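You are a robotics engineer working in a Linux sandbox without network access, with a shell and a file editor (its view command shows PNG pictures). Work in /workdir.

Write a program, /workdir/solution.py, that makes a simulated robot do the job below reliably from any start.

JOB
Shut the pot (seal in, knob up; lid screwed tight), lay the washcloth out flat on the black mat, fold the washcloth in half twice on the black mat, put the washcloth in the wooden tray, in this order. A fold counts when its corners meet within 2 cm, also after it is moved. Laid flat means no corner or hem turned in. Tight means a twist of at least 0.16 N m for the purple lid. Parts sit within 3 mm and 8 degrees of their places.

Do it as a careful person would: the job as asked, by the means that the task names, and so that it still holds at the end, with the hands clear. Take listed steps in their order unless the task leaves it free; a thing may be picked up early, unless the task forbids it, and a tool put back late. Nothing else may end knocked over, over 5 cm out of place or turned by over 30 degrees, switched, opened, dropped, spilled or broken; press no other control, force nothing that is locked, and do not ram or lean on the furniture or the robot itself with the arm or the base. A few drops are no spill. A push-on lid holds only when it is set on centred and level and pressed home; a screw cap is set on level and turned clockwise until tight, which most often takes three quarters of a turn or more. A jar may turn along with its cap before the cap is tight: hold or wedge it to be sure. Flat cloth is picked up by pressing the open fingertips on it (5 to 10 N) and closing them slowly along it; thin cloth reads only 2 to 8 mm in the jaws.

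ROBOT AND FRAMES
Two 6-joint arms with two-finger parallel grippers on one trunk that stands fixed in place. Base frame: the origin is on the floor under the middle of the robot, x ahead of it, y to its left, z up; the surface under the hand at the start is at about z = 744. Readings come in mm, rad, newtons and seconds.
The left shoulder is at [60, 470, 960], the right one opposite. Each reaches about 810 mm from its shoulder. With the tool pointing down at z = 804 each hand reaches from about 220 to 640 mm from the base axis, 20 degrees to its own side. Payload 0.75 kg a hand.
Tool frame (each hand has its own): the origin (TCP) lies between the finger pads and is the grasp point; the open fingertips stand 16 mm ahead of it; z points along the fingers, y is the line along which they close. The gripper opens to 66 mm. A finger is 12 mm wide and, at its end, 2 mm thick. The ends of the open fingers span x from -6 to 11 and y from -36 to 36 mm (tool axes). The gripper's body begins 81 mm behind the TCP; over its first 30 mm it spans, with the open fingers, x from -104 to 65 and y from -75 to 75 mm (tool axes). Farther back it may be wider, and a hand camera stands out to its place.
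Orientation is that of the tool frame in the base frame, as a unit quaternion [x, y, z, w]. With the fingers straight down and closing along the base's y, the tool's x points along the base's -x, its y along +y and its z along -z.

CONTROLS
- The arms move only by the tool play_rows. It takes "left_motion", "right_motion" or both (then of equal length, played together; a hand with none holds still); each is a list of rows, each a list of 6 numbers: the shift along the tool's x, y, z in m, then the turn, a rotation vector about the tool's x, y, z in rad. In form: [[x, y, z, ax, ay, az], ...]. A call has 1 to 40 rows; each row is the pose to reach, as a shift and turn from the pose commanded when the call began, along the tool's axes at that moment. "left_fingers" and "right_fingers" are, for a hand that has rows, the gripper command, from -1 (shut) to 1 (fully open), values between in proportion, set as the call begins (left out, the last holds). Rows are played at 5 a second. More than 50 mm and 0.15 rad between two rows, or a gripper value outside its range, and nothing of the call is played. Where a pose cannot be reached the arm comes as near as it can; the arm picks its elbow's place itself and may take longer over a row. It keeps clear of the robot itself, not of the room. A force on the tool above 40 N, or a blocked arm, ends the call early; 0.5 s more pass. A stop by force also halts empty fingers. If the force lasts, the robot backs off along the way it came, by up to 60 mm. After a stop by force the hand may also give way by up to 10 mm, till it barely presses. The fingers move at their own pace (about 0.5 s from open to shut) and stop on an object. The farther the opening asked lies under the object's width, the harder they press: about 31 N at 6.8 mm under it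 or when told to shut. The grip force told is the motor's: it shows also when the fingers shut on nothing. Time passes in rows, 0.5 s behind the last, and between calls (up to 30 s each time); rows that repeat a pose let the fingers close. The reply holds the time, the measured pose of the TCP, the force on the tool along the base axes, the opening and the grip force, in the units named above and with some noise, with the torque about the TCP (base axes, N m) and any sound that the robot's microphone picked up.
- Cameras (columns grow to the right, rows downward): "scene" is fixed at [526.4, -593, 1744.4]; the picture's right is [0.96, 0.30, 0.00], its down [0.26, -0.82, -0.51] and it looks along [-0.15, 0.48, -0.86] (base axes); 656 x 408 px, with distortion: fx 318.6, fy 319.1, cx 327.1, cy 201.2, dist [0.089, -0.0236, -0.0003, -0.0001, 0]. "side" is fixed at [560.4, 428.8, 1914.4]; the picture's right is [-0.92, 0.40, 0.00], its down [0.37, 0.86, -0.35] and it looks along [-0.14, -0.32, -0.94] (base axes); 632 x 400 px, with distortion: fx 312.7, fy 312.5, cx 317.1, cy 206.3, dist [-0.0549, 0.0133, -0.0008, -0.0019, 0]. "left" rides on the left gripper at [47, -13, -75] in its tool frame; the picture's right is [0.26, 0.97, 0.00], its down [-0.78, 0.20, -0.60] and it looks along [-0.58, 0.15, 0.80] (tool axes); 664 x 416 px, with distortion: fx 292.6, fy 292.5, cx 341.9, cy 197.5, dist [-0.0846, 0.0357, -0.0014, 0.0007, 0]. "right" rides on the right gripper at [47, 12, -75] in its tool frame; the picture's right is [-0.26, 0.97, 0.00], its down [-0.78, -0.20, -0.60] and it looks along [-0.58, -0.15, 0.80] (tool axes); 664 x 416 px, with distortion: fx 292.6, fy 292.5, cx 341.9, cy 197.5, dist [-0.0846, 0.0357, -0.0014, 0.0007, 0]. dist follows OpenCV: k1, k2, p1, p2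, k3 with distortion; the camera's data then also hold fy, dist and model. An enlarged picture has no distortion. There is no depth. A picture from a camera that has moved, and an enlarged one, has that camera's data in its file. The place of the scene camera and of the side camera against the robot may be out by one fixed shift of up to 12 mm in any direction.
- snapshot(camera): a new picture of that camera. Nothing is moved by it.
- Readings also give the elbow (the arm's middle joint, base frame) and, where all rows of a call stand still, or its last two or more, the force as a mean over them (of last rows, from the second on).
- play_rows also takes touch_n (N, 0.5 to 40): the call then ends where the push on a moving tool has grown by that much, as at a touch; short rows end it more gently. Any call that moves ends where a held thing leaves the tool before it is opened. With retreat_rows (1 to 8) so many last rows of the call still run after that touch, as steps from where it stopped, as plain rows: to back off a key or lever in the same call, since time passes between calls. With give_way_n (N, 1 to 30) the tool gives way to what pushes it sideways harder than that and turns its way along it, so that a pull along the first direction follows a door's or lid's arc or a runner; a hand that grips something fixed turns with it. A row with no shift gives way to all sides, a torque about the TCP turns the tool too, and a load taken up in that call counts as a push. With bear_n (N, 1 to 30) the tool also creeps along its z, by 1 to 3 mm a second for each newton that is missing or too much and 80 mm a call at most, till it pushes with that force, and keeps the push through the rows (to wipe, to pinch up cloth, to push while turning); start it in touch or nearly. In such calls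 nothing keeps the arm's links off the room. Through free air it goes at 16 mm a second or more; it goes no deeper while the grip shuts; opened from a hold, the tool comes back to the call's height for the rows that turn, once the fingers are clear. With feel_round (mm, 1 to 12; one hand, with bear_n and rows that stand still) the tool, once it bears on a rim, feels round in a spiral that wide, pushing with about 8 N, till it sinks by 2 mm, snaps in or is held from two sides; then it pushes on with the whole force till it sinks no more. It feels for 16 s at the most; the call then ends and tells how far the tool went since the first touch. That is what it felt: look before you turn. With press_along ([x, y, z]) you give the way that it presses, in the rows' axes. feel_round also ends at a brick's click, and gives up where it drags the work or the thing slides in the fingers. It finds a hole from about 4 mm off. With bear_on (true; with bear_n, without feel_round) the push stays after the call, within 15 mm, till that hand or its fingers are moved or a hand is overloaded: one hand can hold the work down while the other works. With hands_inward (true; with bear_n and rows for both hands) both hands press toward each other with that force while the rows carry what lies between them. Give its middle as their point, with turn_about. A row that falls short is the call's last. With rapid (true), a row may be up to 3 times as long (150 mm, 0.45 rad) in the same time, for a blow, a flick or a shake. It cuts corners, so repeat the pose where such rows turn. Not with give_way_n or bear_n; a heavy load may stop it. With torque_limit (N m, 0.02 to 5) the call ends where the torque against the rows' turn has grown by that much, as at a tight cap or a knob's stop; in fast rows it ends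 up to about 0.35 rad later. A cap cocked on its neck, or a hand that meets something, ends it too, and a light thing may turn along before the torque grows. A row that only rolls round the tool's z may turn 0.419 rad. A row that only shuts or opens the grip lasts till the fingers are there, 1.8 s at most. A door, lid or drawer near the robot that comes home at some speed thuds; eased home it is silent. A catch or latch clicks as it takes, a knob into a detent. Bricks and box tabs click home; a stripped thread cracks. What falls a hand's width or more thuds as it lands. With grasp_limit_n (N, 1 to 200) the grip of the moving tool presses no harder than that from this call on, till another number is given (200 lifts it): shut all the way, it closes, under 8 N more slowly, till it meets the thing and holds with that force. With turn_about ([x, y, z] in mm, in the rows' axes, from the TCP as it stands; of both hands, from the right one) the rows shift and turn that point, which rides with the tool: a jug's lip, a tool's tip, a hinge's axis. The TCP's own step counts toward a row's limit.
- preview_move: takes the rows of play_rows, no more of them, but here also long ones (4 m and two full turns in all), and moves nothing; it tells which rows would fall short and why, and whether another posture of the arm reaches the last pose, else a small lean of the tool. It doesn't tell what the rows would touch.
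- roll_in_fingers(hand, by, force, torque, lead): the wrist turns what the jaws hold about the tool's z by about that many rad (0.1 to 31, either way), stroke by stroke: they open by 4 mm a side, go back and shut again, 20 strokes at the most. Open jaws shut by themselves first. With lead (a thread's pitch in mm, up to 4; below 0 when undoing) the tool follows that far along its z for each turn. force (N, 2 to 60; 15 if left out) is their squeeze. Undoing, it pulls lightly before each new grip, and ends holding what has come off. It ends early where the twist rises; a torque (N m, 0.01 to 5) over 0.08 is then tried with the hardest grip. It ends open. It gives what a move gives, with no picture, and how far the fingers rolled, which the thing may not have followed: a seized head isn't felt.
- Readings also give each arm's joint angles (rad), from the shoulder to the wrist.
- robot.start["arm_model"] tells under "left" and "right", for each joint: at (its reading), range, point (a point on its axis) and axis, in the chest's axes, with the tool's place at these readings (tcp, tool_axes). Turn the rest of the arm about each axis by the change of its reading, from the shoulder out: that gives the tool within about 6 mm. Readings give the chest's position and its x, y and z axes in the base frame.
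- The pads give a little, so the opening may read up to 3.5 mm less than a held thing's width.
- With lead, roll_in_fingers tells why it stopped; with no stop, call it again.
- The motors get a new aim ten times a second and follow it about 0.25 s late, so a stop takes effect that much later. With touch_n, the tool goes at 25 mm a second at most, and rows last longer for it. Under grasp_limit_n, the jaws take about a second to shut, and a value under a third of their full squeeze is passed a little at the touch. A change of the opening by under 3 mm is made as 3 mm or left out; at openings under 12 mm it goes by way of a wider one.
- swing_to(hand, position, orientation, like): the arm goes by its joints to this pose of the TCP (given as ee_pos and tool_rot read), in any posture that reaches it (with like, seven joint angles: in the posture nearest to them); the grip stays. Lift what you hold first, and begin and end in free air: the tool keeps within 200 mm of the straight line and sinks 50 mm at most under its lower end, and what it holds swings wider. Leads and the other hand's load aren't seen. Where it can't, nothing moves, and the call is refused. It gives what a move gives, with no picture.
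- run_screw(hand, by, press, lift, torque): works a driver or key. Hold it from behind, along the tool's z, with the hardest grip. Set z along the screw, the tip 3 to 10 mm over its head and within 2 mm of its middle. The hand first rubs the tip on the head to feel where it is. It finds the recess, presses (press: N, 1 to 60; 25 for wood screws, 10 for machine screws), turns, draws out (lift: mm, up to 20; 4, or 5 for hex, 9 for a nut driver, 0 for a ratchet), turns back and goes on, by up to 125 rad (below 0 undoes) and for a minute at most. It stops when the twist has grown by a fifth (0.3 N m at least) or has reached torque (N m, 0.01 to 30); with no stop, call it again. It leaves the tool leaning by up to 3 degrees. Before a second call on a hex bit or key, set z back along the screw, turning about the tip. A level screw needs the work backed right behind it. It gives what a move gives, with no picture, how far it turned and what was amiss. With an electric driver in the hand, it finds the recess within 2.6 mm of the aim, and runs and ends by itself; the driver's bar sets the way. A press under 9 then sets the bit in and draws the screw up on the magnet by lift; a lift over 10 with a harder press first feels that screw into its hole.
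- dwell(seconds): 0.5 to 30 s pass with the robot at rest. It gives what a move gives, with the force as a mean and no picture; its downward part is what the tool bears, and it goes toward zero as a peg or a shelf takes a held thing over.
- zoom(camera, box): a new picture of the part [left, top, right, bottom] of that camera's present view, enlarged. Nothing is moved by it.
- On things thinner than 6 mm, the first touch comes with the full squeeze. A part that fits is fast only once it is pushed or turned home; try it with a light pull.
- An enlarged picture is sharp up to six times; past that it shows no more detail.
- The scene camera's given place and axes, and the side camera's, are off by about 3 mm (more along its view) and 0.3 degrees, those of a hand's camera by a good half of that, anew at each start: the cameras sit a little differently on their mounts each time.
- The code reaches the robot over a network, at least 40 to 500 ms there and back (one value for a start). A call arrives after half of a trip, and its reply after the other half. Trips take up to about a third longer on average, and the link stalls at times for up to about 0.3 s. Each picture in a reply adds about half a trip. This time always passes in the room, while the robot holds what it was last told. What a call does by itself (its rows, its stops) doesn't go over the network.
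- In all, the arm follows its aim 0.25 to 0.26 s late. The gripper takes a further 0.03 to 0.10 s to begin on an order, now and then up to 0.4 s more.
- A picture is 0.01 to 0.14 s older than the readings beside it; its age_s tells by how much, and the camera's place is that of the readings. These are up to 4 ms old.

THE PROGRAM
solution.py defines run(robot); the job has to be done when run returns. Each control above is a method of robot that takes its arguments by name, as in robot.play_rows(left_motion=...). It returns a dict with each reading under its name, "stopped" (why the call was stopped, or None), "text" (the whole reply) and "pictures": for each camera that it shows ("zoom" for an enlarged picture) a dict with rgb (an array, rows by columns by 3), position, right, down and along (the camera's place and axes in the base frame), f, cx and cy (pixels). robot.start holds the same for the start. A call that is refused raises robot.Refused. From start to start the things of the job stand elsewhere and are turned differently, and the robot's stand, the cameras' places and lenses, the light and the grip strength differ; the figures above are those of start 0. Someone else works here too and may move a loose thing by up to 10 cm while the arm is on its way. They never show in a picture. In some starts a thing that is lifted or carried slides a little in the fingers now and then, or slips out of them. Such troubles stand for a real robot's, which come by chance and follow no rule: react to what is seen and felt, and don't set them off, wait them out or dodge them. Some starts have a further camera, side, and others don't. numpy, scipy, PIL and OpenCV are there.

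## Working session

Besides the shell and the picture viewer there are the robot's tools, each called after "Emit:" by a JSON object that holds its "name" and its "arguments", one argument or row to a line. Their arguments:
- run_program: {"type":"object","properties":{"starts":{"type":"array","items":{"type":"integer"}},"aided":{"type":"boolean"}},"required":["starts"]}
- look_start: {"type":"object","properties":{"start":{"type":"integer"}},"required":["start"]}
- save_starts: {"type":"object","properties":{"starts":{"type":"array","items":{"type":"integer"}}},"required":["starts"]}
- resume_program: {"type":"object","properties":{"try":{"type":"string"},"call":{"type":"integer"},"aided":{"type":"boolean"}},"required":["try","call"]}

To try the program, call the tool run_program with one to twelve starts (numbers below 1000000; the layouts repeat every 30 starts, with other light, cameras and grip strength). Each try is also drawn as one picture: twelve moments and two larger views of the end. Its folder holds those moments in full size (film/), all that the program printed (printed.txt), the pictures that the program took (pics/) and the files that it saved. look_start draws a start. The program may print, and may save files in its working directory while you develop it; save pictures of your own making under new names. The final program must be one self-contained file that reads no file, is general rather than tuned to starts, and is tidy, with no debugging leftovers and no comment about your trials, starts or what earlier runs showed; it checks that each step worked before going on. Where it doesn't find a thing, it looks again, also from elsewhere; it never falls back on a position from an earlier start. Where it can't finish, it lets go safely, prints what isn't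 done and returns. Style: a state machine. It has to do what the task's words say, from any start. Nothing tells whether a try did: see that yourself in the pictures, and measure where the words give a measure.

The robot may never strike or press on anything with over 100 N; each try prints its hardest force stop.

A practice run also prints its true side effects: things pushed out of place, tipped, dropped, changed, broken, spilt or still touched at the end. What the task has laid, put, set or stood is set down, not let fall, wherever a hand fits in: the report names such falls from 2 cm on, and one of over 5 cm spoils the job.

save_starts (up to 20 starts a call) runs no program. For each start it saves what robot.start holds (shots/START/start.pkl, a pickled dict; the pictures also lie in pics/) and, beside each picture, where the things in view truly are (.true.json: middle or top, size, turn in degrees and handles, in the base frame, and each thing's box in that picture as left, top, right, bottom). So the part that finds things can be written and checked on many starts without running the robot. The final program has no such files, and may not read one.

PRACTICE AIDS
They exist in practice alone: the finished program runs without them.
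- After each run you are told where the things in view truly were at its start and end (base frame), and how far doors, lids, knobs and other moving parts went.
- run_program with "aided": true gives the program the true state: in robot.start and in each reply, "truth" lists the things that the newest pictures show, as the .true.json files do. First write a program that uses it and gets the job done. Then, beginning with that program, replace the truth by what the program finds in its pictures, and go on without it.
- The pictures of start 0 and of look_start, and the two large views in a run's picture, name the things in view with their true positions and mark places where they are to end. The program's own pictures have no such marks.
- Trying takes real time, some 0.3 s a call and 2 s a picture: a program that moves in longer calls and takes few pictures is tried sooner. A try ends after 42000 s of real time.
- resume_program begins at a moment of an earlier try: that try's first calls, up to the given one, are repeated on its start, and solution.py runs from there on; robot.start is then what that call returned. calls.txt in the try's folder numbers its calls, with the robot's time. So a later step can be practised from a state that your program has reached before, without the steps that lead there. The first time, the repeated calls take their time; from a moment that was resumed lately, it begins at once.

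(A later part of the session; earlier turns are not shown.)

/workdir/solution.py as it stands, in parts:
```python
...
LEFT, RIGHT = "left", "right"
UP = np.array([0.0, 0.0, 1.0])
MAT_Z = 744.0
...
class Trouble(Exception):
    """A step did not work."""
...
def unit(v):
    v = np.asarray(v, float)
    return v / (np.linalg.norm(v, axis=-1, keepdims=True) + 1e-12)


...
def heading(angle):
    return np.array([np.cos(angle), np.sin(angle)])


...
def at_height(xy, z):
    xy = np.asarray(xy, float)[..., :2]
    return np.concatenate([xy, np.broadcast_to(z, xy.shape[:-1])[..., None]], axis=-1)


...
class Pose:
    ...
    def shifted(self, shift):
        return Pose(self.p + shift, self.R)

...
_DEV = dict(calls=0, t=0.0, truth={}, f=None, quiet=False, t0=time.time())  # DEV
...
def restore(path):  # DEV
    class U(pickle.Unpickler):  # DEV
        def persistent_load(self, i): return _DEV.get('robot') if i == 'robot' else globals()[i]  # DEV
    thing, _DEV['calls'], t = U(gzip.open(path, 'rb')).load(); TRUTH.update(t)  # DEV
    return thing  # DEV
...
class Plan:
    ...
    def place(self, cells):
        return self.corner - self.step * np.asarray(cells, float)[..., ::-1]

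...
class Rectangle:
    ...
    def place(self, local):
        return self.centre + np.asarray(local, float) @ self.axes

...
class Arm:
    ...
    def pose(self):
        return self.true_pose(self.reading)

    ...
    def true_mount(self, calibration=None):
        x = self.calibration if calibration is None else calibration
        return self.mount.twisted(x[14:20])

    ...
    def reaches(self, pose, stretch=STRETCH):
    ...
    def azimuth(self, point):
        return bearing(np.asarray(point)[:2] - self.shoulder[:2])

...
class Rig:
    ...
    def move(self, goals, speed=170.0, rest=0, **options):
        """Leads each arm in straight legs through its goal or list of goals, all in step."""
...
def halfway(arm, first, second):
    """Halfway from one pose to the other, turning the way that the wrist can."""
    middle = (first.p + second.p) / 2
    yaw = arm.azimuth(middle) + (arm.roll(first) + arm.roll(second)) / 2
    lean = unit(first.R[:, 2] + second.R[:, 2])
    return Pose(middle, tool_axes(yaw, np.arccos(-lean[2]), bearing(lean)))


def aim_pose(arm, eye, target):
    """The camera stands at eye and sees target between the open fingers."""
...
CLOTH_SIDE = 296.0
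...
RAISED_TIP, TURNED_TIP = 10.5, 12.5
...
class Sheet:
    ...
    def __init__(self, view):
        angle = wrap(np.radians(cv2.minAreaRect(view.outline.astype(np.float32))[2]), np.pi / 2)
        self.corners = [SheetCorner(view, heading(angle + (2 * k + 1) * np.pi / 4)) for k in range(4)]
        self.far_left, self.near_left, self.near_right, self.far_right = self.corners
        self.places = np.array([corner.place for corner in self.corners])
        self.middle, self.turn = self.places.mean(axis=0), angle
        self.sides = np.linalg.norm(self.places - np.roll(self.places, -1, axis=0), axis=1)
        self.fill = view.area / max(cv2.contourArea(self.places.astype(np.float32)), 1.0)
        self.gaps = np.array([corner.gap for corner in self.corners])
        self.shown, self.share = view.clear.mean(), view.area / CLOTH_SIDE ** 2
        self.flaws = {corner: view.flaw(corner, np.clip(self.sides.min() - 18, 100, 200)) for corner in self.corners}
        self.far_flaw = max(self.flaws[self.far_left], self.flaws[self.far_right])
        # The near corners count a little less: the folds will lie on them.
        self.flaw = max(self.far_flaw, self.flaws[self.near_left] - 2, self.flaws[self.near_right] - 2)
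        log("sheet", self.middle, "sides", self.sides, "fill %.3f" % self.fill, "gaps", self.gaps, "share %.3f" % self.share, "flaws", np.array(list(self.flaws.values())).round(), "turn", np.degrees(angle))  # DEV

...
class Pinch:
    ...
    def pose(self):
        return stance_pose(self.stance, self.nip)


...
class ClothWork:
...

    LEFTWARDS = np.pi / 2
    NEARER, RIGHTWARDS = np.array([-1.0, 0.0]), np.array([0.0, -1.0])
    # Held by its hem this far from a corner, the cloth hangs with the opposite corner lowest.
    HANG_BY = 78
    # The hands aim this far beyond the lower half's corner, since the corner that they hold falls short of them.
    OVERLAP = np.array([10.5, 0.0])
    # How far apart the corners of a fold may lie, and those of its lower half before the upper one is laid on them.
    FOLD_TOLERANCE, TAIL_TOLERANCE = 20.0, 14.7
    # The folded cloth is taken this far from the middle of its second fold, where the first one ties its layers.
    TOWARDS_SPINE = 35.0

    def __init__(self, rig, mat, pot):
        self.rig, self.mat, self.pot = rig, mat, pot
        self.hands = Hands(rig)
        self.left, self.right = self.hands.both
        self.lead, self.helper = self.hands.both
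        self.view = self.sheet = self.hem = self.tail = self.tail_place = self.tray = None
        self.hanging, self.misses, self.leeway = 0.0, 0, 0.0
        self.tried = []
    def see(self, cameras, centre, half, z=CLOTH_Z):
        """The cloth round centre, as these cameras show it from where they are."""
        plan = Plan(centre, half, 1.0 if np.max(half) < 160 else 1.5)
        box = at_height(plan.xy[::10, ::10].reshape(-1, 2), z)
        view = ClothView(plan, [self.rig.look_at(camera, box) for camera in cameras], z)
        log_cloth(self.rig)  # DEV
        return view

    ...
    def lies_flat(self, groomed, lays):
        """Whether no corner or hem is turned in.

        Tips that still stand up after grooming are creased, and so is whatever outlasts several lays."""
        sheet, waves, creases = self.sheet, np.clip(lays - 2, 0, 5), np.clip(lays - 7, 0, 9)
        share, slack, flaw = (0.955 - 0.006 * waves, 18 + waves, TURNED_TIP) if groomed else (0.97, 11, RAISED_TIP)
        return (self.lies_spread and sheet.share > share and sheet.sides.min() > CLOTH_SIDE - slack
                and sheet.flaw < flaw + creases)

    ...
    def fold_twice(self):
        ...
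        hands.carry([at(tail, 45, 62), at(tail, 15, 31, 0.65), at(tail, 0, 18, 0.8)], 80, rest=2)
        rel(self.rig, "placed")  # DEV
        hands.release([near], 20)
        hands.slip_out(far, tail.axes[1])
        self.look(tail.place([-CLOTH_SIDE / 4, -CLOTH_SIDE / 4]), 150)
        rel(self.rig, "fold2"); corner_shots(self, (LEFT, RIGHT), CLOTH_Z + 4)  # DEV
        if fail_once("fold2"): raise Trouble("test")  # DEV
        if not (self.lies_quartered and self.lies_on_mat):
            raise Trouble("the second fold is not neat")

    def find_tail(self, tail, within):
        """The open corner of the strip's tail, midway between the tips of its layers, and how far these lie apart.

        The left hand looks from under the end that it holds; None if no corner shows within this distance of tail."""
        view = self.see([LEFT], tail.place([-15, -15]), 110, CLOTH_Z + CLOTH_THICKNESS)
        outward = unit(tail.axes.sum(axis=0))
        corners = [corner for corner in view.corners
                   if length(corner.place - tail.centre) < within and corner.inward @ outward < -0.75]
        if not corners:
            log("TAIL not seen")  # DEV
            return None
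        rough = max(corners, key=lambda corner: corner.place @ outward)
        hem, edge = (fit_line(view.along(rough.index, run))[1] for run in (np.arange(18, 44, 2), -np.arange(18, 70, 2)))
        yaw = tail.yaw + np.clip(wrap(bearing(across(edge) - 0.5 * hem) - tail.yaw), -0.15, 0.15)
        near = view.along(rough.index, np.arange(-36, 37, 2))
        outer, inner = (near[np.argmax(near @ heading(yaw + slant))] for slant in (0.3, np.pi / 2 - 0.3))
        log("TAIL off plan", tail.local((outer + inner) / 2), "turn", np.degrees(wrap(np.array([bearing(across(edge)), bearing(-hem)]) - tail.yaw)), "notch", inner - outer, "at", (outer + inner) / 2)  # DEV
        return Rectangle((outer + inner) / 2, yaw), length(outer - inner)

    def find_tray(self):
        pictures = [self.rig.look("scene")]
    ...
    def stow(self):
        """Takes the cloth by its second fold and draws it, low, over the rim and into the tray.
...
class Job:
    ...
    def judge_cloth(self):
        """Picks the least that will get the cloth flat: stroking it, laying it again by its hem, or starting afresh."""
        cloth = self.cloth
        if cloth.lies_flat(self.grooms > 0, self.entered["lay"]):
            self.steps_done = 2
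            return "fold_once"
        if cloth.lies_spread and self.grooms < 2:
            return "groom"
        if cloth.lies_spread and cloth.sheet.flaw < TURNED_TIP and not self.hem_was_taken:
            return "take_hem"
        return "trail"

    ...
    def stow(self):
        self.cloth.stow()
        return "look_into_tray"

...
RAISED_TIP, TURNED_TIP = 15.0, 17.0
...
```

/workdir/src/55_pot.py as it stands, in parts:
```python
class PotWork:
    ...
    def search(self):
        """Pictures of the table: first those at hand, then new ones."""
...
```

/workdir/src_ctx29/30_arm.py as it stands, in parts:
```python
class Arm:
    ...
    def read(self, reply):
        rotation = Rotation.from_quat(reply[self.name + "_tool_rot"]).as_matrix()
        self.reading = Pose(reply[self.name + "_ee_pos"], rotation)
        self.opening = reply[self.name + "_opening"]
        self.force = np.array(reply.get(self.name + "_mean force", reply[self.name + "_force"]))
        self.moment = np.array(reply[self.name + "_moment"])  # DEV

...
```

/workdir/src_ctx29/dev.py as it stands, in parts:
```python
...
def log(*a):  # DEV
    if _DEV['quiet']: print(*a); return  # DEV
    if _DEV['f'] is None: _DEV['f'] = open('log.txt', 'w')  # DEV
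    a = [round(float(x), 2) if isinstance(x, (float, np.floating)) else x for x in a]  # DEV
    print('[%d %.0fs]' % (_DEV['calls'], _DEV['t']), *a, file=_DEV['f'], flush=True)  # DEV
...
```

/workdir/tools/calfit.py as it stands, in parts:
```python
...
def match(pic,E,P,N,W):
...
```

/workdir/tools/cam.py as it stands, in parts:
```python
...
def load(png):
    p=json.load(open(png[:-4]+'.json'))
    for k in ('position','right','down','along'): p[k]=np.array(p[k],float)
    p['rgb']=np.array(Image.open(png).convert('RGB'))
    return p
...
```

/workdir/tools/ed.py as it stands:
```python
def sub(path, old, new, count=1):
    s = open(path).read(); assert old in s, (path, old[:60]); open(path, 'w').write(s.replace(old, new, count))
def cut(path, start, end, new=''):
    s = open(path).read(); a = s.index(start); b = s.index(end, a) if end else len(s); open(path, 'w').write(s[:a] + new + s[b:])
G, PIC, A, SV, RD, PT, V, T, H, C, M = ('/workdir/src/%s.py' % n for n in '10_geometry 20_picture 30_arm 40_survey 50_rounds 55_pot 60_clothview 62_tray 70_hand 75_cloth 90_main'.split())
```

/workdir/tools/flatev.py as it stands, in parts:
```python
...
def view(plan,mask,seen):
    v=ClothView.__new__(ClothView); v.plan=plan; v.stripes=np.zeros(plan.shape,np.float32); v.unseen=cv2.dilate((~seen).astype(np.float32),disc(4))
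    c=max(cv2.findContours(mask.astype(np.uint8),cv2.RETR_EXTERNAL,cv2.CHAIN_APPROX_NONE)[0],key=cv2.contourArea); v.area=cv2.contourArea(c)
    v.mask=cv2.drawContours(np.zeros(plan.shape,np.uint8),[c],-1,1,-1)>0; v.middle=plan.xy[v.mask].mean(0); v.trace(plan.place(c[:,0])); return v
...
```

```bash
cd /workdir; cat > tools/ft8.py <<'E'
import pickle,numpy as np,re,sys,glob
R=pickle.load(open('/workdir/viz/ft.pkl','rb')); by={}
for r in R: by.setdefault(r['name'],[]).append(r['f']['gB']+r['f']['w8']/2)
V=lambda s:np.array(eval(s))
out=[]
for d in sorted(glob.glob('runs/2[2-9]*')):
    nm=d[5:].replace('start','')
    try: L=open(d+'/log.txt').read().split('\n')
    except: continue
    cur=None; fl=None; st=prev=''
    for l in L:
        m=re.match(r'\[(\d+) (\d+)s\] (.*)',l)
        if not m: continue
        x=m[3]
        if x.startswith('STATE') and 'judge' not in x: prev,st=st,x.split()[1]
        if x.startswith('sheet') and st in ('lay','groom'):
            k=re.search(r'flaws \[(.*?)\]',x); fl=np.array(k[1].split(),float) if k else by.get(nm+'@'+m[1])
        if x.startswith('REL flat') and fl is not None:
            v=re.findall(r'\[[-\d,]+\]',x); cur=dict(n=nm,fl=np.round(fl),g=prev,z=V(v[0])[2],zl=V(v[2])[2]); out.append(cur)
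        if cur is None: continue
        if x.startswith('REL fold1'): v=re.findall(r'\[[-\d,]+\]',x); cur['f1']=v[1]
        if x.startswith('REL tail'): v=re.findall(r'\[[-\d,]+\]',x); cur['tail']=v[1]
        if x.startswith('TAIL off'): cur['notch']=np.linalg.norm(np.array(re.search(r'notch \[(.*?)\]',x)[1].split(),float)) if 'notch [' in x else -1
        if x.startswith('REL fold2'): v=re.findall(r'\[[-\d,]+\]',x); cur['f2']=v[1]; cur['all']=float(re.search(r'ALL (\S+)',x)[1]); cur['ztop']=V(v[2])[2]
        if x.startswith('REL stowed') and 'end' not in cur: cur['end']=float(re.search(r'ALL (\S+)',x)[1])
        if x.startswith('TROUBLE'): cur['tr']=x[8:50]; cur=None
for c in sorted(out,key=lambda c:-c['fl'][3]):
    print(c['n'].ljust(9),c['g'][:3],'FR %3.0f z%2d FL %3.0f z%2d'%(c['fl'][3],c['z'],c['fl'][0],c['zl']),c.get('f1','').ljust(14),c.get('f2',c.get('tail','')).ljust(13),'n%3.0f'%c.get('notch',-1),'zt',c.get('ztop','-'),c.get('all','-'),c.get('end','-'),c.get('tr','')[:24])
E
python3 tools/ft8.py
```

```text
221_147   gro FR  31 z18 FL   7 z 1 [12,-17,-19]   [-11,10,9]    n 19 zt 6 18.8 12.7 
234_173   gro FR  19 z 1 FL   1 z 3 [-1,-6,0]                    n -1 zt - - - 
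234_175   gro FR  18 z20 FL  16 z15 [4,-8,-22]                   n -1 zt - - - fold_twice the cloth sli
243_222   gro FR  18 z11 FL  11 z 2 [2,-22,-13]                  n -1 zt - - - fold_twice the finger di
234_171   lay FR  17 z14 FL  -3 z 3 [0,-6,-14]     [-6,5,2]      n  4 zt 10 16.6 15.0 
243_222   lay FR  16 z10 FL   9 z 1 [2,-9,-14]     [8,24,3]      n  4 zt 11 28.0 - 
221_143   lay FR  15 z 1 FL  -3 z10 [-4,-8,-1]     [5,20,4]      n  4 zt 12 24.3 33.5 look_into_tray the folds
224_157   gro FR  15 z14 FL   1 z10 [-3,-3,-19]    [-5,3,3]      n  8 zt 23 23.3 20.1 
257_1006  lay FR  14 z15 FL   9 z 1 [1,-6,-15]     [-6,4,1]      n 10 zt 3 8.3 - 
221_143   gro FR  13 z 1 FL  -3 z 8 [8,-9,-4]      [11,19,5]     n  2 zt 13 22.5 18.0 
257_1000  gro FR  13 z10 FL   5 z 1 [3,-4,-11]     [-18,17,0]    n  2 zt 3 24.8 - 
221_140   lay FR  12 z 7 FL   1 z 3 [0,-3,-7]      [2,5,1]       n  2 zt 8 12.6 17.3 
221_141   gro FR  12 z10 FL   5 z 3 [-2,-10,-10]   [0,7,1]       n  4 zt 16 18.5 19.3 
234_168   gro FR  12 z 1 FL   3 z 1 [-2,-10,-2]    [-9,19,-6]    n  2 zt 14 35.1 34.2 stow the folds have come
234_170   lay FR  12 z12 FL   4 z 1 [3,-4,-13]     [1,5,2]       n  4 zt 8 12.1 13.2 
246_242   gro FR  12 z10 FL   6 z 1 [2,-9,-10]     [-7,10,4]     n 18 zt - - - fold_twice the corners o
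220_135   lay FR  11 z 1 FL   2 z 3 [1,-7,-2]      [-1,4,1]      n  2 zt 11 11.2 10.8 
257_228   gro FR  11 z 1 FL   1 z 6 [-4,-12,0]     [-1,32,6]     n  2 zt 19 41.6 - 
257_234   lay FR  11 z 7 FL   7 z 1 [-4,-6,-7]     [-4,5,0]      n  6 zt 8 10.5 - 
220_128   gro FR  10 z 1 FL  -7 z 5 [-1,-2,-2]     [-1,3,5]      n  4 zt 14 13.0 20.2 
224_164   lay FR  10 z 1 FL  13 z 1 [-2,-2,-1]     [-6,5,1]      n 11 zt 3 12.2 10.4 
246_242   gro FR  10 z10 FL  -6 z 6 [-1,-7,-14]    [-11,11,0]    n 17 zt - - - fold_twice the corners o
220_129   gro FR   9 z 6 FL   4 z 1 [-2,-3,-11]    [-1,2,7]      n  4 zt 6 12.4 9.5 
224_154   lay FR   9 z 1 FL   7 z 1 [-4,2,-2]      [-6,3,1]      n 14 zt 8 8.3 14.0 
224_160   lay FR   9 z10 FL   5 z 1 [-3,-3,-11]    [-4,6,2]      n  2 zt 7 15.2 12.1 
246_240   lay FR   9 z 7 FL  -3 z 5 [-2,-3,-8]     [-1,3,4]      n  2 zt 10 15.0 14.5 
246_243   lay FR   9 z 7 FL   4 z 2 [-2,-1,-8]     [-8,11,1]     n  2 zt 10 17.5 11.7 
257_232   lay FR   9 z 1 FL   3 z 1 [-5,-2,0]      [-3,3,1]      n  4 zt 5 9.2 - 
220_125   lay FR   8 z 1 FL   3 z 1 [-3,-5,-3]     [-11,13,3]    n 17 zt 5 20.6 26.6 look_into_tray the folds
221_148   lay FR   8 z 2 FL   3 z 6 [-3,-6,-2]     [-3,4,1]      n  5 zt 12 17.3 13.6 
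243_233   gro FR   8 z 1 FL   9 z 1 [-2,-12,0]                   n -1 zt - - - fold_once the first fold
220_126   lay FR   7 z 1 FL   4 z 3 [-5,8,2]       [-3,-2,4]     n  2 zt 13 12.8 11.9 
221_152   lay FR   7 z 1 FL   1 z11 [-4,-4,0]      [-11,16,-5]   n 21 zt - - - fold_twice the corners o
224_154   gro FR   7 z 1 FL  -0 z 1 [-4,2,-2]      [-17,6,6]     n 21 zt - - - fold_twice the corners o
224_158   lay FR   7 z 5 FL   3 z 1 [-5,-2,-3]     [-6,3,0]      n  8 zt 4 7.5 11.4 
234_168   gro FR   7 z 9 FL  11 z10 [-2,-1,-12]    [-9,5,13]     n 14 zt 16 16.6 18.6 
234_169   lay FR   7 z 1 FL   4 z 5 [-3,-3,-1]     [-14,10,6]    n 20 zt - - - fold_twice the corners o
234_174   gro FR   7 z 7 FL   4 z 1 [-5,-7,-2]     [-7,8,0]      n 11 zt 10 12.2 12.7 
234_191   lay FR   7 z 8 FL   5 z 6 [-5,-2,-8]     [-3,3,2]      n  2 zt 10 10.3 12.7 
220_120   lay FR   6 z 1 FL  -1 z 9 [-5,-4,0]      [-15,13,6]    n 20 zt 13 20.7 18.5 
220_124   lay FR   6 z 3 FL   4 z 1 [-6,1,-2]      [-5,3,1]      n  8 zt 8 7.6 10.8 
220_133   lay FR   6 z 1 FL   5 z 1 [0,-5,-1]      [-6,11,1]     n  2 zt 6 13.5 17.1 
220_137   gro FR   6 z 1 FL   4 z 3 [-7,-5,0]      [-11,8,-2]    n 13 zt 10 16.2 15.7 
221_144   lay FR   6 z 3 FL  -0 z 4 [-1,1,-4]      [-6,4,0]      n 10 zt 11 15.6 12.1 
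221_145   lay FR   6 z 1 FL   4 z 4 [-5,-1,-1]     [-11,8,4]     n 14 zt 11 14.2 11.0 
221_147   gro FR   6 z 1 FL   3 z 1 [-1,-6,-4]     [-7,15,2]     n  2 zt 6 16.7 36.2 look_into_tray the folds
221_152   lay FR   6 z 1 FL   2 z 5 [-2,-7,0]      [-6,15,-1]    n  2 zt 20 20.2 18.5 
224_155   lay FR   6 z 3 FL  -0 z 4 [-2,-2,-3]     [-14,15,1]    n 24 zt - - - fold_twice the corners o
234_172   gro FR   6 z 1 FL   2 z 9 [-2,14,0]                    n -1 zt - - - fold_once the first fold
234_172   lay FR   6 z 1 FL   7 z 1 [-20,-11,0]    [-12,17,-15]  n  4 zt 10 31.8 - fold_twice the second fo
234_173   gro FR   6 z10 FL   2 z10 [1,-11,-13]                  n -1 zt - - - fold_once the first fold
234_175   gro FR   6 z 8 FL   4 z 1 [0,-2,-8]      [-3,4,0]      n  2 zt 6 15.3 25.0 pat the folds have come 
224_159   lay FR   5 z 1 FL   6 z 7 [-1,-3,-1]     [-13,16,0]    n 22 zt - - - fold_twice the corners o
224_163   lay FR   5 z 2 FL   7 z 1 [-1,-2,-5]     [-6,9,2]      n  4 zt 7 15.6 14.4 
234_167   lay FR   5 z 3 FL   1 z 1 [-3,-2,-4]     [-8,6,2]      n 15 zt 5 11.5 10.2 
234_169   gro FR   5 z10 FL   5 z 5 [3,-5,-7]      [-8,8,-1]     n 14 zt 6 14.5 13.3 
234_175   lay FR   5 z 1 FL  10 z 1 [-1,0,-1]      [-26,9,1]     n 31 zt - - - fold_twice the corners o
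234_191   lay FR   5 z 7 FL   5 z 1 [-5,-1,-7]     [-9,7,0]      n 14 zt 7 11.4 22.1 stow the folds have come
243_222   gro FR   5 z 4 FL   6 z 2 [-1,0,-5]                    n -1 zt - - - fold_twice the finger di
243_224   gro FR   5 z 2 FL   9 z 1 [-3,-7,-3]     [-2,9,1]      n  2 zt 5 15.1 16.2 
243_232   gro FR   5 z 5 FL  20 z18 [-2,0,-6]      [-3,2,1]      n  6 zt 23 23.8 26.2 
220_137   lay FR   4 z 7 FL   3 z 3 [-4,2,-9]                    n  7 zt - - - fold_twice the second fo
221_142   lay FR   4 z 1 FL  -1 z 9 [-1,-3,-2]     [-5,7,0]      n  9 zt 10 16.3 19.0 
221_143   lay FR   4 z 1 FL   4 z17 [-1,0,-2]      [-18,10,3]    n  6 zt 16 84.1 - fold_twice the second fo
221_143   lay FR   4 z 1 FL   6 z 1 [-2,-3,0]                    n -1 zt - - - fold_twice the cloth sli
221_151   gro FR   4 z 1 FL   8 z 1 [-4,-4,-2]     [-16,11,0]    n 20 zt 6 19.4 - fold_twice the second fo
221_152   gro FR   4 z 4 FL   6 z 1 [-1,-2,-7]                   n -1 zt - - - fold_once the first fold
224_157   lay FR   4 z 1 FL   2 z 1 [0,5,0]        [-1,2,2]      n  6 zt 12 14.8 - fold_twice the second fo
234_165   gro FR   4 z 1 FL   3 z 3 [-3,-2,0]      [-3,3,1]      n  2 zt 12 10.0 11.0 
234_172   gro FR   4 z 3 FL   5 z 1 [-18,23,-4]    [-17,-14,2]   n  4 zt 15 29.9 - fold_twice the second fo
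234_173   lay FR   4 z 1 FL   8 z 1 [-5,2,0]                     n -1 zt - - - fold_once the first fold
243_227   gro FR   4 z 9 FL  10 z 1 [-3,-2,-12]    [-1,3,5]      n  4 zt 7 14.9 11.4 
246_234   lay FR   4 z 6 FL  10 z 9 [-7,-2,-5]     [-18,7,6]     n 22 zt - - - fold_twice the corners o
246_236   gro FR   4 z 1 FL  -2 z10 [-5,-5,0]      [-3,6,4]      n  4 zt 13 10.8 12.4 
257_1003  gro FR   4 z 1 FL   5 z 1 [-7,2,-1]      [-16,6,-1]    n 21 zt 7 17.1 - 
220_123   lay FR   3 z 1 FL   2 z 4 [-8,-9,0]      [-12,15,-1]   n 17 zt 11 19.9 12.2 
220_134   gro FR   3 z 1 FL   4 z 2 [-4,-4,0]      [1,6,2]       n  3 zt 7 8.2 9.3 
221_143   gro FR   3 z 1 FL   1 z 1 [-3,-1,-1]     [-18,15,0]    n 25 zt - - - fold_twice the corners o
221_146   gro FR   3 z 2 FL   2 z 1 [-2,-3,-8]     [-2,4,6]      n  4 zt 12 13.5 13.1 
221_148   lay FR   3 z 1 FL  11 z13 [-4,-2,-6]     [-9,5,6]      n 13 zt 16 25.3 26.0 look_into_tray the folds
224_159   gro FR   3 z 1 FL   0 z 1 [-1,4,0]       [-13,0,6]     n  2 zt 7 18.3 31.6 
234_191   gro FR   3 z 1 FL   8 z14 [-5,1,-1]      [-13,14,-3]   n 20 zt - - - fold_twice the corners o
243_225   gro FR   3 z 1 FL   8 z 1 [-4,4,-3]      [-2,-2,6]     n  4 zt 7 12.3 11.2 
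243_226   gro FR   3 z 3 FL   5 z 1 [-5,-5,-3]                   n -1 zt - - - fold_once the first fold
243_231   gro FR   3 z 6 FL  -3 z11 [-26,26,-1]    [-20,-16,-4]  n  2 zt 30 35.0 34.5 
246_234   lay FR   3 z 1 FL   2 z 8 [-2,4,-1]      [-6,5,2]      n 13 zt 13 14.3 19.6 
246_241   lay FR   3 z 1 FL   6 z 1 [-2,-2,-1]     [0,0,2]       n  4 zt 6 9.7 7.8 
257_1002  lay FR   3 z 1 FL   1 z 3 [-6,-1,0]      [-20,8,-2]    n 23 zt 7 21.6 - 
257_1011  lay FR   3 z 6 FL   4 z 1 [-5,0,-3]      [-10,6,1]     n 13 zt 9 12.6 - 
257_231   gro FR   3 z 3 FL   4 z 1 [-4,-1,-5]     [-5,5,1]      n  4 zt 4 13.1 - 
257_233   lay FR   3 z 8 FL  11 z 1 [3,-1,-10]     [-18,10,0]    n 15 zt 5 58.5 - fold_twice the second fo
221_141   gro FR   2 z 5 FL   5 z 1 [-6,-7,-4]     [-15,17,0]    n 24 zt - - - fold_twice the corners o
221_149   lay FR   2 z 1 FL   6 z 1 [-3,2,-2]      [-3,2,4]      n  8 zt 9 11.2 11.7 
221_151   gro FR   2 z 1 FL   8 z 1 [-6,-2,-4]     [-8,2,9]      n  2 zt 11 12.7 18.8 
224_157   gro FR   2 z 1 FL   4 z 1 [-3,0,0]       [-16,12,-9]   n 23 zt - - - fold_twice the corners o
224_158   lay FR   2 z 6 FL   2 z 1 [-6,-2,-3]                   n -1 zt - - - fold_once the first fold
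224_162   gro FR   2 z 1 FL   4 z 1 [-3,0,-1]      [-16,10,4]    n 18 zt 5 19.3 20.7 
243_223   lay FR   2 z 1 FL   8 z 1 [-3,1,-1]      [0,2,2]       n  4 zt 4 10.9 6.5 
243_230   lay FR   2 z 1 FL   7 z 1 [-5,0,-4]      [-3,2,1]      n  2 zt 4 11.6 10.8 
246_237   gro FR   2 z 5 FL   1 z 2 [-2,-1,-4]     [-6,7,1]      n 13 zt 10 13.7 15.8 
246_239   lay FR   2 z 3 FL   6 z 1 [-2,-2,-4]     [-3,5,0]      n  2 zt 5 13.4 9.5 
246_242   lay FR   2 z 1 FL  12 z 1 [-1,-3,-1]     [-14,10,3]    n 18 zt - - - fold_twice the corners o
220_132   lay FR   1 z 1 FL   3 z 2 [-6,-1,0]      [-15,13,0]    n 17 zt 7 19.8 14.9 
221_143   lay FR   1 z 3 FL   2 z 1 [-3,0,-3]      [-5,9,2]      n  4 zt 5 14.2 10.9 look_into_tray the folds
224_156   lay FR   1 z 4 FL   5 z 1 [-5,-2,-8]     [-18,10,3]    n 15 zt 6 20.8 20.6 
243_228   gro FR   1 z 2 FL  12 z13 [-4,1,-3]      [-2,-1,1]     n  4 zt 14 19.2 16.3 
243_233   gro FR   1 z10 FL  11 z 1 [1,0,-10]      [-16,8,5]     n 16 zt 7 18.8 17.9 
246_245   gro FR   1 z 1 FL   8 z 1 [0,1,-2]       [-1,1,2]      n  2 zt 9 8.6 14.1 
221_148   lay FR  -0 z 1 FL  15 z 1 [-4,-5,0]      [-12,7,-1]    n 15 zt 5 22.9 32.8 look_into_tray the folds
224_153   gro FR   0 z 3 FL   2 z 1 [-3,0,-2]      [-5,2,1]      n  0 zt 3 14.2 12.7 
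234_173   gro FR   0 z 4 FL   8 z 1 [-2,-3,-1]                   n -1 zt - - - fold_twice the cloth sli
243_222   gro FR   0 z 1 FL   7 z 1 [-2,-1,-1]                   n -1 zt - - - fold_twice the finger di
234_166   lay FR  -1 z 2 FL   3 z 1 [-5,-1,-7]     [3,-1,1]      n  2 zt 3 16.4 9.2 
234_173   gro FR  -2 z13 FL   6 z 3 [2,-4,-13]     [-7,2,2]      n  8 zt 11 11.2 - fold_twice the second fo
243_226   gro FR  -2 z 1 FL  19 z 1 [-6,-1,0]      [-15,8,4]     n 18 zt 7 19.5 22.4 
243_229   gro FR  -2 z 7 FL  12 z 4 [-6,0,-10]     [-5,1,2]      n  2 zt 8 9.9 15.4 
246_238   lay FR  -2 z 7 FL   4 z 2 [-3,-3,-10]    [-9,7,1]      n 13 zt 10 12.7 12.2 
257_244   gro FR  -2 z 4 FL  12 z19 [-6,1,-5]      [-5,3,0]      n  8 zt 26 24.1 - 
224_155   lay FR  -3 z 1 FL   6 z 1 [-5,0,-2]      [-7,0,2]      n  8 zt 9 15.5 12.7 
234_172   lay FR  -3 z19 FL  10 z 1 [-4,0,-20]                   n -1 zt - - - fold_once the first fold
246_235   gro FR  -3 z 3 FL   6 z10 [-2,-2,-8]     [1,0,4]       n  2 zt 18 17.9 19.2 
246_244   gro FR  -3 z 7 FL   3 z 5 [-2,-4,-8]     [-3,4,6]      n  2 zt 17 17.6 19.4 
220_125   lay FR  -4 z 2 FL   5 z 2 [-4,1,-7]      [-15,8,6]     n 17 zt 6 23.7 14.9 
```

```bash
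cd /workdir && PYTHONPATH=tools python3 - <<'E'
from ed import *
sub(C, '''        """Whether no corner or hem is turned in.

        Tips that still stand up after grooming are creased, and so is whatever outlasts several lays."""
        sheet, waves, creases = self.sheet, np.clip(lays - 2, 0, 5), np.clip(lays - 7, 0, 9)
        share, slack, flaw = (0.955 - 0.006 * waves, 18 + waves, TURNED_TIP) if groomed else (0.97, 11, RAISED_TIP)
        return (self.lies_spread and sheet.share > share and sheet.sides.min() > CLOTH_SIDE - slack
                and sheet.flaw < flaw + creases)''', '''        """Whether no corner or hem is turned in. What outlasts grooming and several lays is taken for a crease."""
        sheet, waves, creases = self.sheet, np.clip(lays - 2, 0, 5), groomed * np.clip(lays - 5, 0, 11)
        share, slack = (0.955 - 0.006 * waves, 18 + waves) if groomed else (0.97, 11)
        return (self.lies_spread and sheet.share > share and sheet.sides.min() > CLOTH_SIDE - slack
                and sheet.flaw < RAISED_TIP + creases)''')
sub(V, '''self.flaws[self.near_left] - 2, self.flaws[self.near_right] - 2)''', '''self.flaws[self.near_left] - 3, self.flaws[self.near_right] - 3)''')
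sub(M, '''cloth.sheet.flaw < TURNED_TIP and not''', '''cloth.sheet.flaw < RAISED_TIP and not''')
sub(C, '''            raise Trouble("the second fold is not neat")
''', '''            raise Trouble("the second fold is not neat")
        if self.tip_height() > self.HIGHEST_TIP + self.leeway:
            raise Trouble("a corner of the folded cloth stands up")

    def tip_height(self):
        """How high the folded cloth's open corner stands, from how far it seems to reach in a low look across it."""
        arm, tip, high = self.rig.right, self.sheet.far_left.place, self.rig.right.pose
        eyes = (tip - back * heading(arm.azimuth(tip) + aside) for back in (170, 200, 230) for aside in (0, 0.2, 0.4))
        poses = (aim_pose(arm, at_height(eye, MAT_Z + 80), at_height(tip, MAT_Z)) for eye in eyes)
        low = next(filter(arm.reaches, poses), high)
        path = [halfway(arm, high, low), low.shifted(30 * UP)]
        self.rig.move({arm: path + [low]}, rest=2)
        eye = (arm.pose @ arm.true_mount()).p
        way = unit(tip - eye[:2])
        low_view = self.see([RIGHT], tip + 50 * way, 130, MAT_Z)
        self.rig.move({arm: path[::-1] + [high]}, rest=1)
        if not low_view.found:
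            raise Trouble("the cloth is not where it was")
        seeming, real = (((view.outline - eye[:2]) @ way).max() for view in (low_view, self.view))
        log("LOW", (eye[2] - MAT_Z) * (1 - real / seeming), "eye", eye)  # DEV
        return (eye[2] - MAT_Z) * (1 - real / seeming)
''')
sub(C, '''    FOLD_TOLERANCE, TAIL_TOLERANCE = 20.0, 14.7
''', '''    FOLD_TOLERANCE, TAIL_TOLERANCE = 20.0, 14.7
    # How high over the mat the topmost of these corners may stand.
    HIGHEST_TIP = 15.5
''')
E
cat > /tmp/t.py <<'E'
import glob,sys
sys.path.insert(0,'/workdir')
import solution as S, numpy as np
S._DEV['quiet']=True; S.log=lambda *a:None
for f in sorted(glob.glob('/workdir/runs/257_*/ck_*stow.pkl')+glob.glob('/workdir/runs/246_*/ck_*stow.pkl')):
    job,_=S.restore(f); c=job.cloth; arm=c.rig.right
    out=[]
    for d in ([0,0],[-25,-20],[30,30]):
        tip=c.sheet.far_left.place+d
        out.append(''.join('x' if arm.reaches(S.aim_pose(arm,S.at_height(tip-b*S.heading(arm.azimuth(tip)+a),S.MAT_Z+80),S.at_height(tip,S.MAT_Z))) else '.' for b in (170,200,230) for a in (0,.2,.4)))
    print(f.split('/')[3],c.sheet.far_left.place.round(),out, 'L',c.rig.left.pose.p.round(),'R',arm.pose.p.round())
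E
./mk "peek=0" && python3 /tmp/t.py; ./build; python3 tools/lint.py
```

```text
246_start234 [453.  96.] ['xxx.xx..x', '.xx.xx..x', 'xxx.xx.xx'] L [ 256.  201. 1204.] R [ 258. -205. 1205.]
246_start235 [461.  91.] ['xxx.xx..x', '.xx.xx..x', 'xxx.xx.xx'] L [ 270.  193. 1207.] R [ 273. -197. 1204.]
246_start236 [479.  92.] ['xxx.xx..x', 'xxx.xx..x', 'xxxxxx.xx'] L [ 281.  190. 1205.] R [ 283. -201. 1205.]
246_start237 [495.  88.] ['xxx.xx..x', 'xxx.xx..x', 'xxxxxx.xx'] L [ 297.  183. 1206.] R [ 292. -200. 1207.]
246_start238 [448.  77.] ['xxx.xx..x', '.xx..x..x', 'xxx.xx.xx'] L [ 260.  186. 1205.] R [ 254. -219. 1207.]
246_start239 [456.  93.] ['xxx.xx..x', '.xx..x...', 'xxx.xx.xx'] L [ 255.  198. 1206.] R [ 255. -208. 1207.]
246_start240 [444.  95.] ['xxx.xx..x', '.xx..x..x', 'xxxxxx.xx'] L [ 258.  199. 1207.] R [ 256. -210. 1207.]
246_start241 [497.  99.] ['xxx.xx..x', '.xx.xx..x', 'xx.xxx.xx'] L [ 277.  207. 1193.] R [ 292. -195. 1206.]
246_start243 [565. 112.] ['x..xxx.xx', 'xxxxxx.xx', '...x..xx.'] L [ 323.  211. 1184.] R [ 323. -200. 1189.]
246_start244 [493.  94.] ['xxx.xx.xx', 'xxx.xx..x', 'xx.xxx.xx'] L [ 284.  191. 1206.] R [ 286. -195. 1206.]
246_start245 [516.  95.] ['xxx.xx.xx', 'xxx.xx..x', 'xx.xxx.xx'] L [ 293.  210. 1196.] R [ 293. -202. 1195.]
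257_start1000 [488.  92.] ['xxx.xx..x', '.xx.xx..x', 'xx.xxx.xx'] L [ 283.  189. 1205.] R [ 283. -203. 1208.]
257_start1002 [503.  92.] ['xxx.xx..x', '.xx.xx..x', 'xx.xxx.xx'] L [ 270.  208. 1193.] R [ 284. -198. 1206.]
257_start1003 [460.  84.] ['xxx.xx..x', '.xx.xx..x', 'xxx.xx.xx'] L [ 258.  192. 1204.] R [ 265. -194. 1215.]
257_start1006 [487.  89.] ['xxx.xx..x', '.xx.xx..x', 'xx.xxx.xx'] L [ 283.  193. 1205.] R [ 282. -200. 1206.]
257_start1011 [437.  84.] ['xxx.xx..x', '.xx..x..x', 'xxx.xx.xx'] L [ 256.  189. 1206.] R [ 257. -206. 1216.]
257_start228 [431.  85.] ['xxx.xx..x', '.xx..x...', 'xxx.xx.xx'] L [ 255.  200. 1208.] R [ 259. -198. 1216.]
257_start231 [420.  71.] ['xxx..x..x', '.xx..x...', 'xxx.xx.xx'] L [ 256.  182. 1204.] R [ 252. -209. 1217.]
257_start232 [430.  85.] ['.xx.xx..x', '.xx..x...', 'xxx.xx.xx'] L [ 253.  186. 1206.] R [ 262. -208. 1214.]
257_start234 [442.  97.] ['xxx.xx..x', '.xx.xx..x', 'xxx.xx.xx'] L [ 254.  204. 1205.] R [ 254. -204. 1207.]
257_start244 [489.  96.] ['xxx.xx.xx', 'xxx.xx..x', 'xx.xxx.xx'] L [ 287.  192. 1207.] R [ 287. -196. 1208.]
2350 solution.py
unused globals []
unused in Hand ['SCOOP_MARGIN']
attr never read: set()
default never overridden outline per_side
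default never overridden shut rows
default never overridden __init__ draw
default never overridden __init__ press
default never overridden run state
undefined set() long []
```

```bash
cd /workdir && cp -r src src_ctx29b && cp solution.py final_258.py && grep -c DEV solution.py
```

```text
0
```

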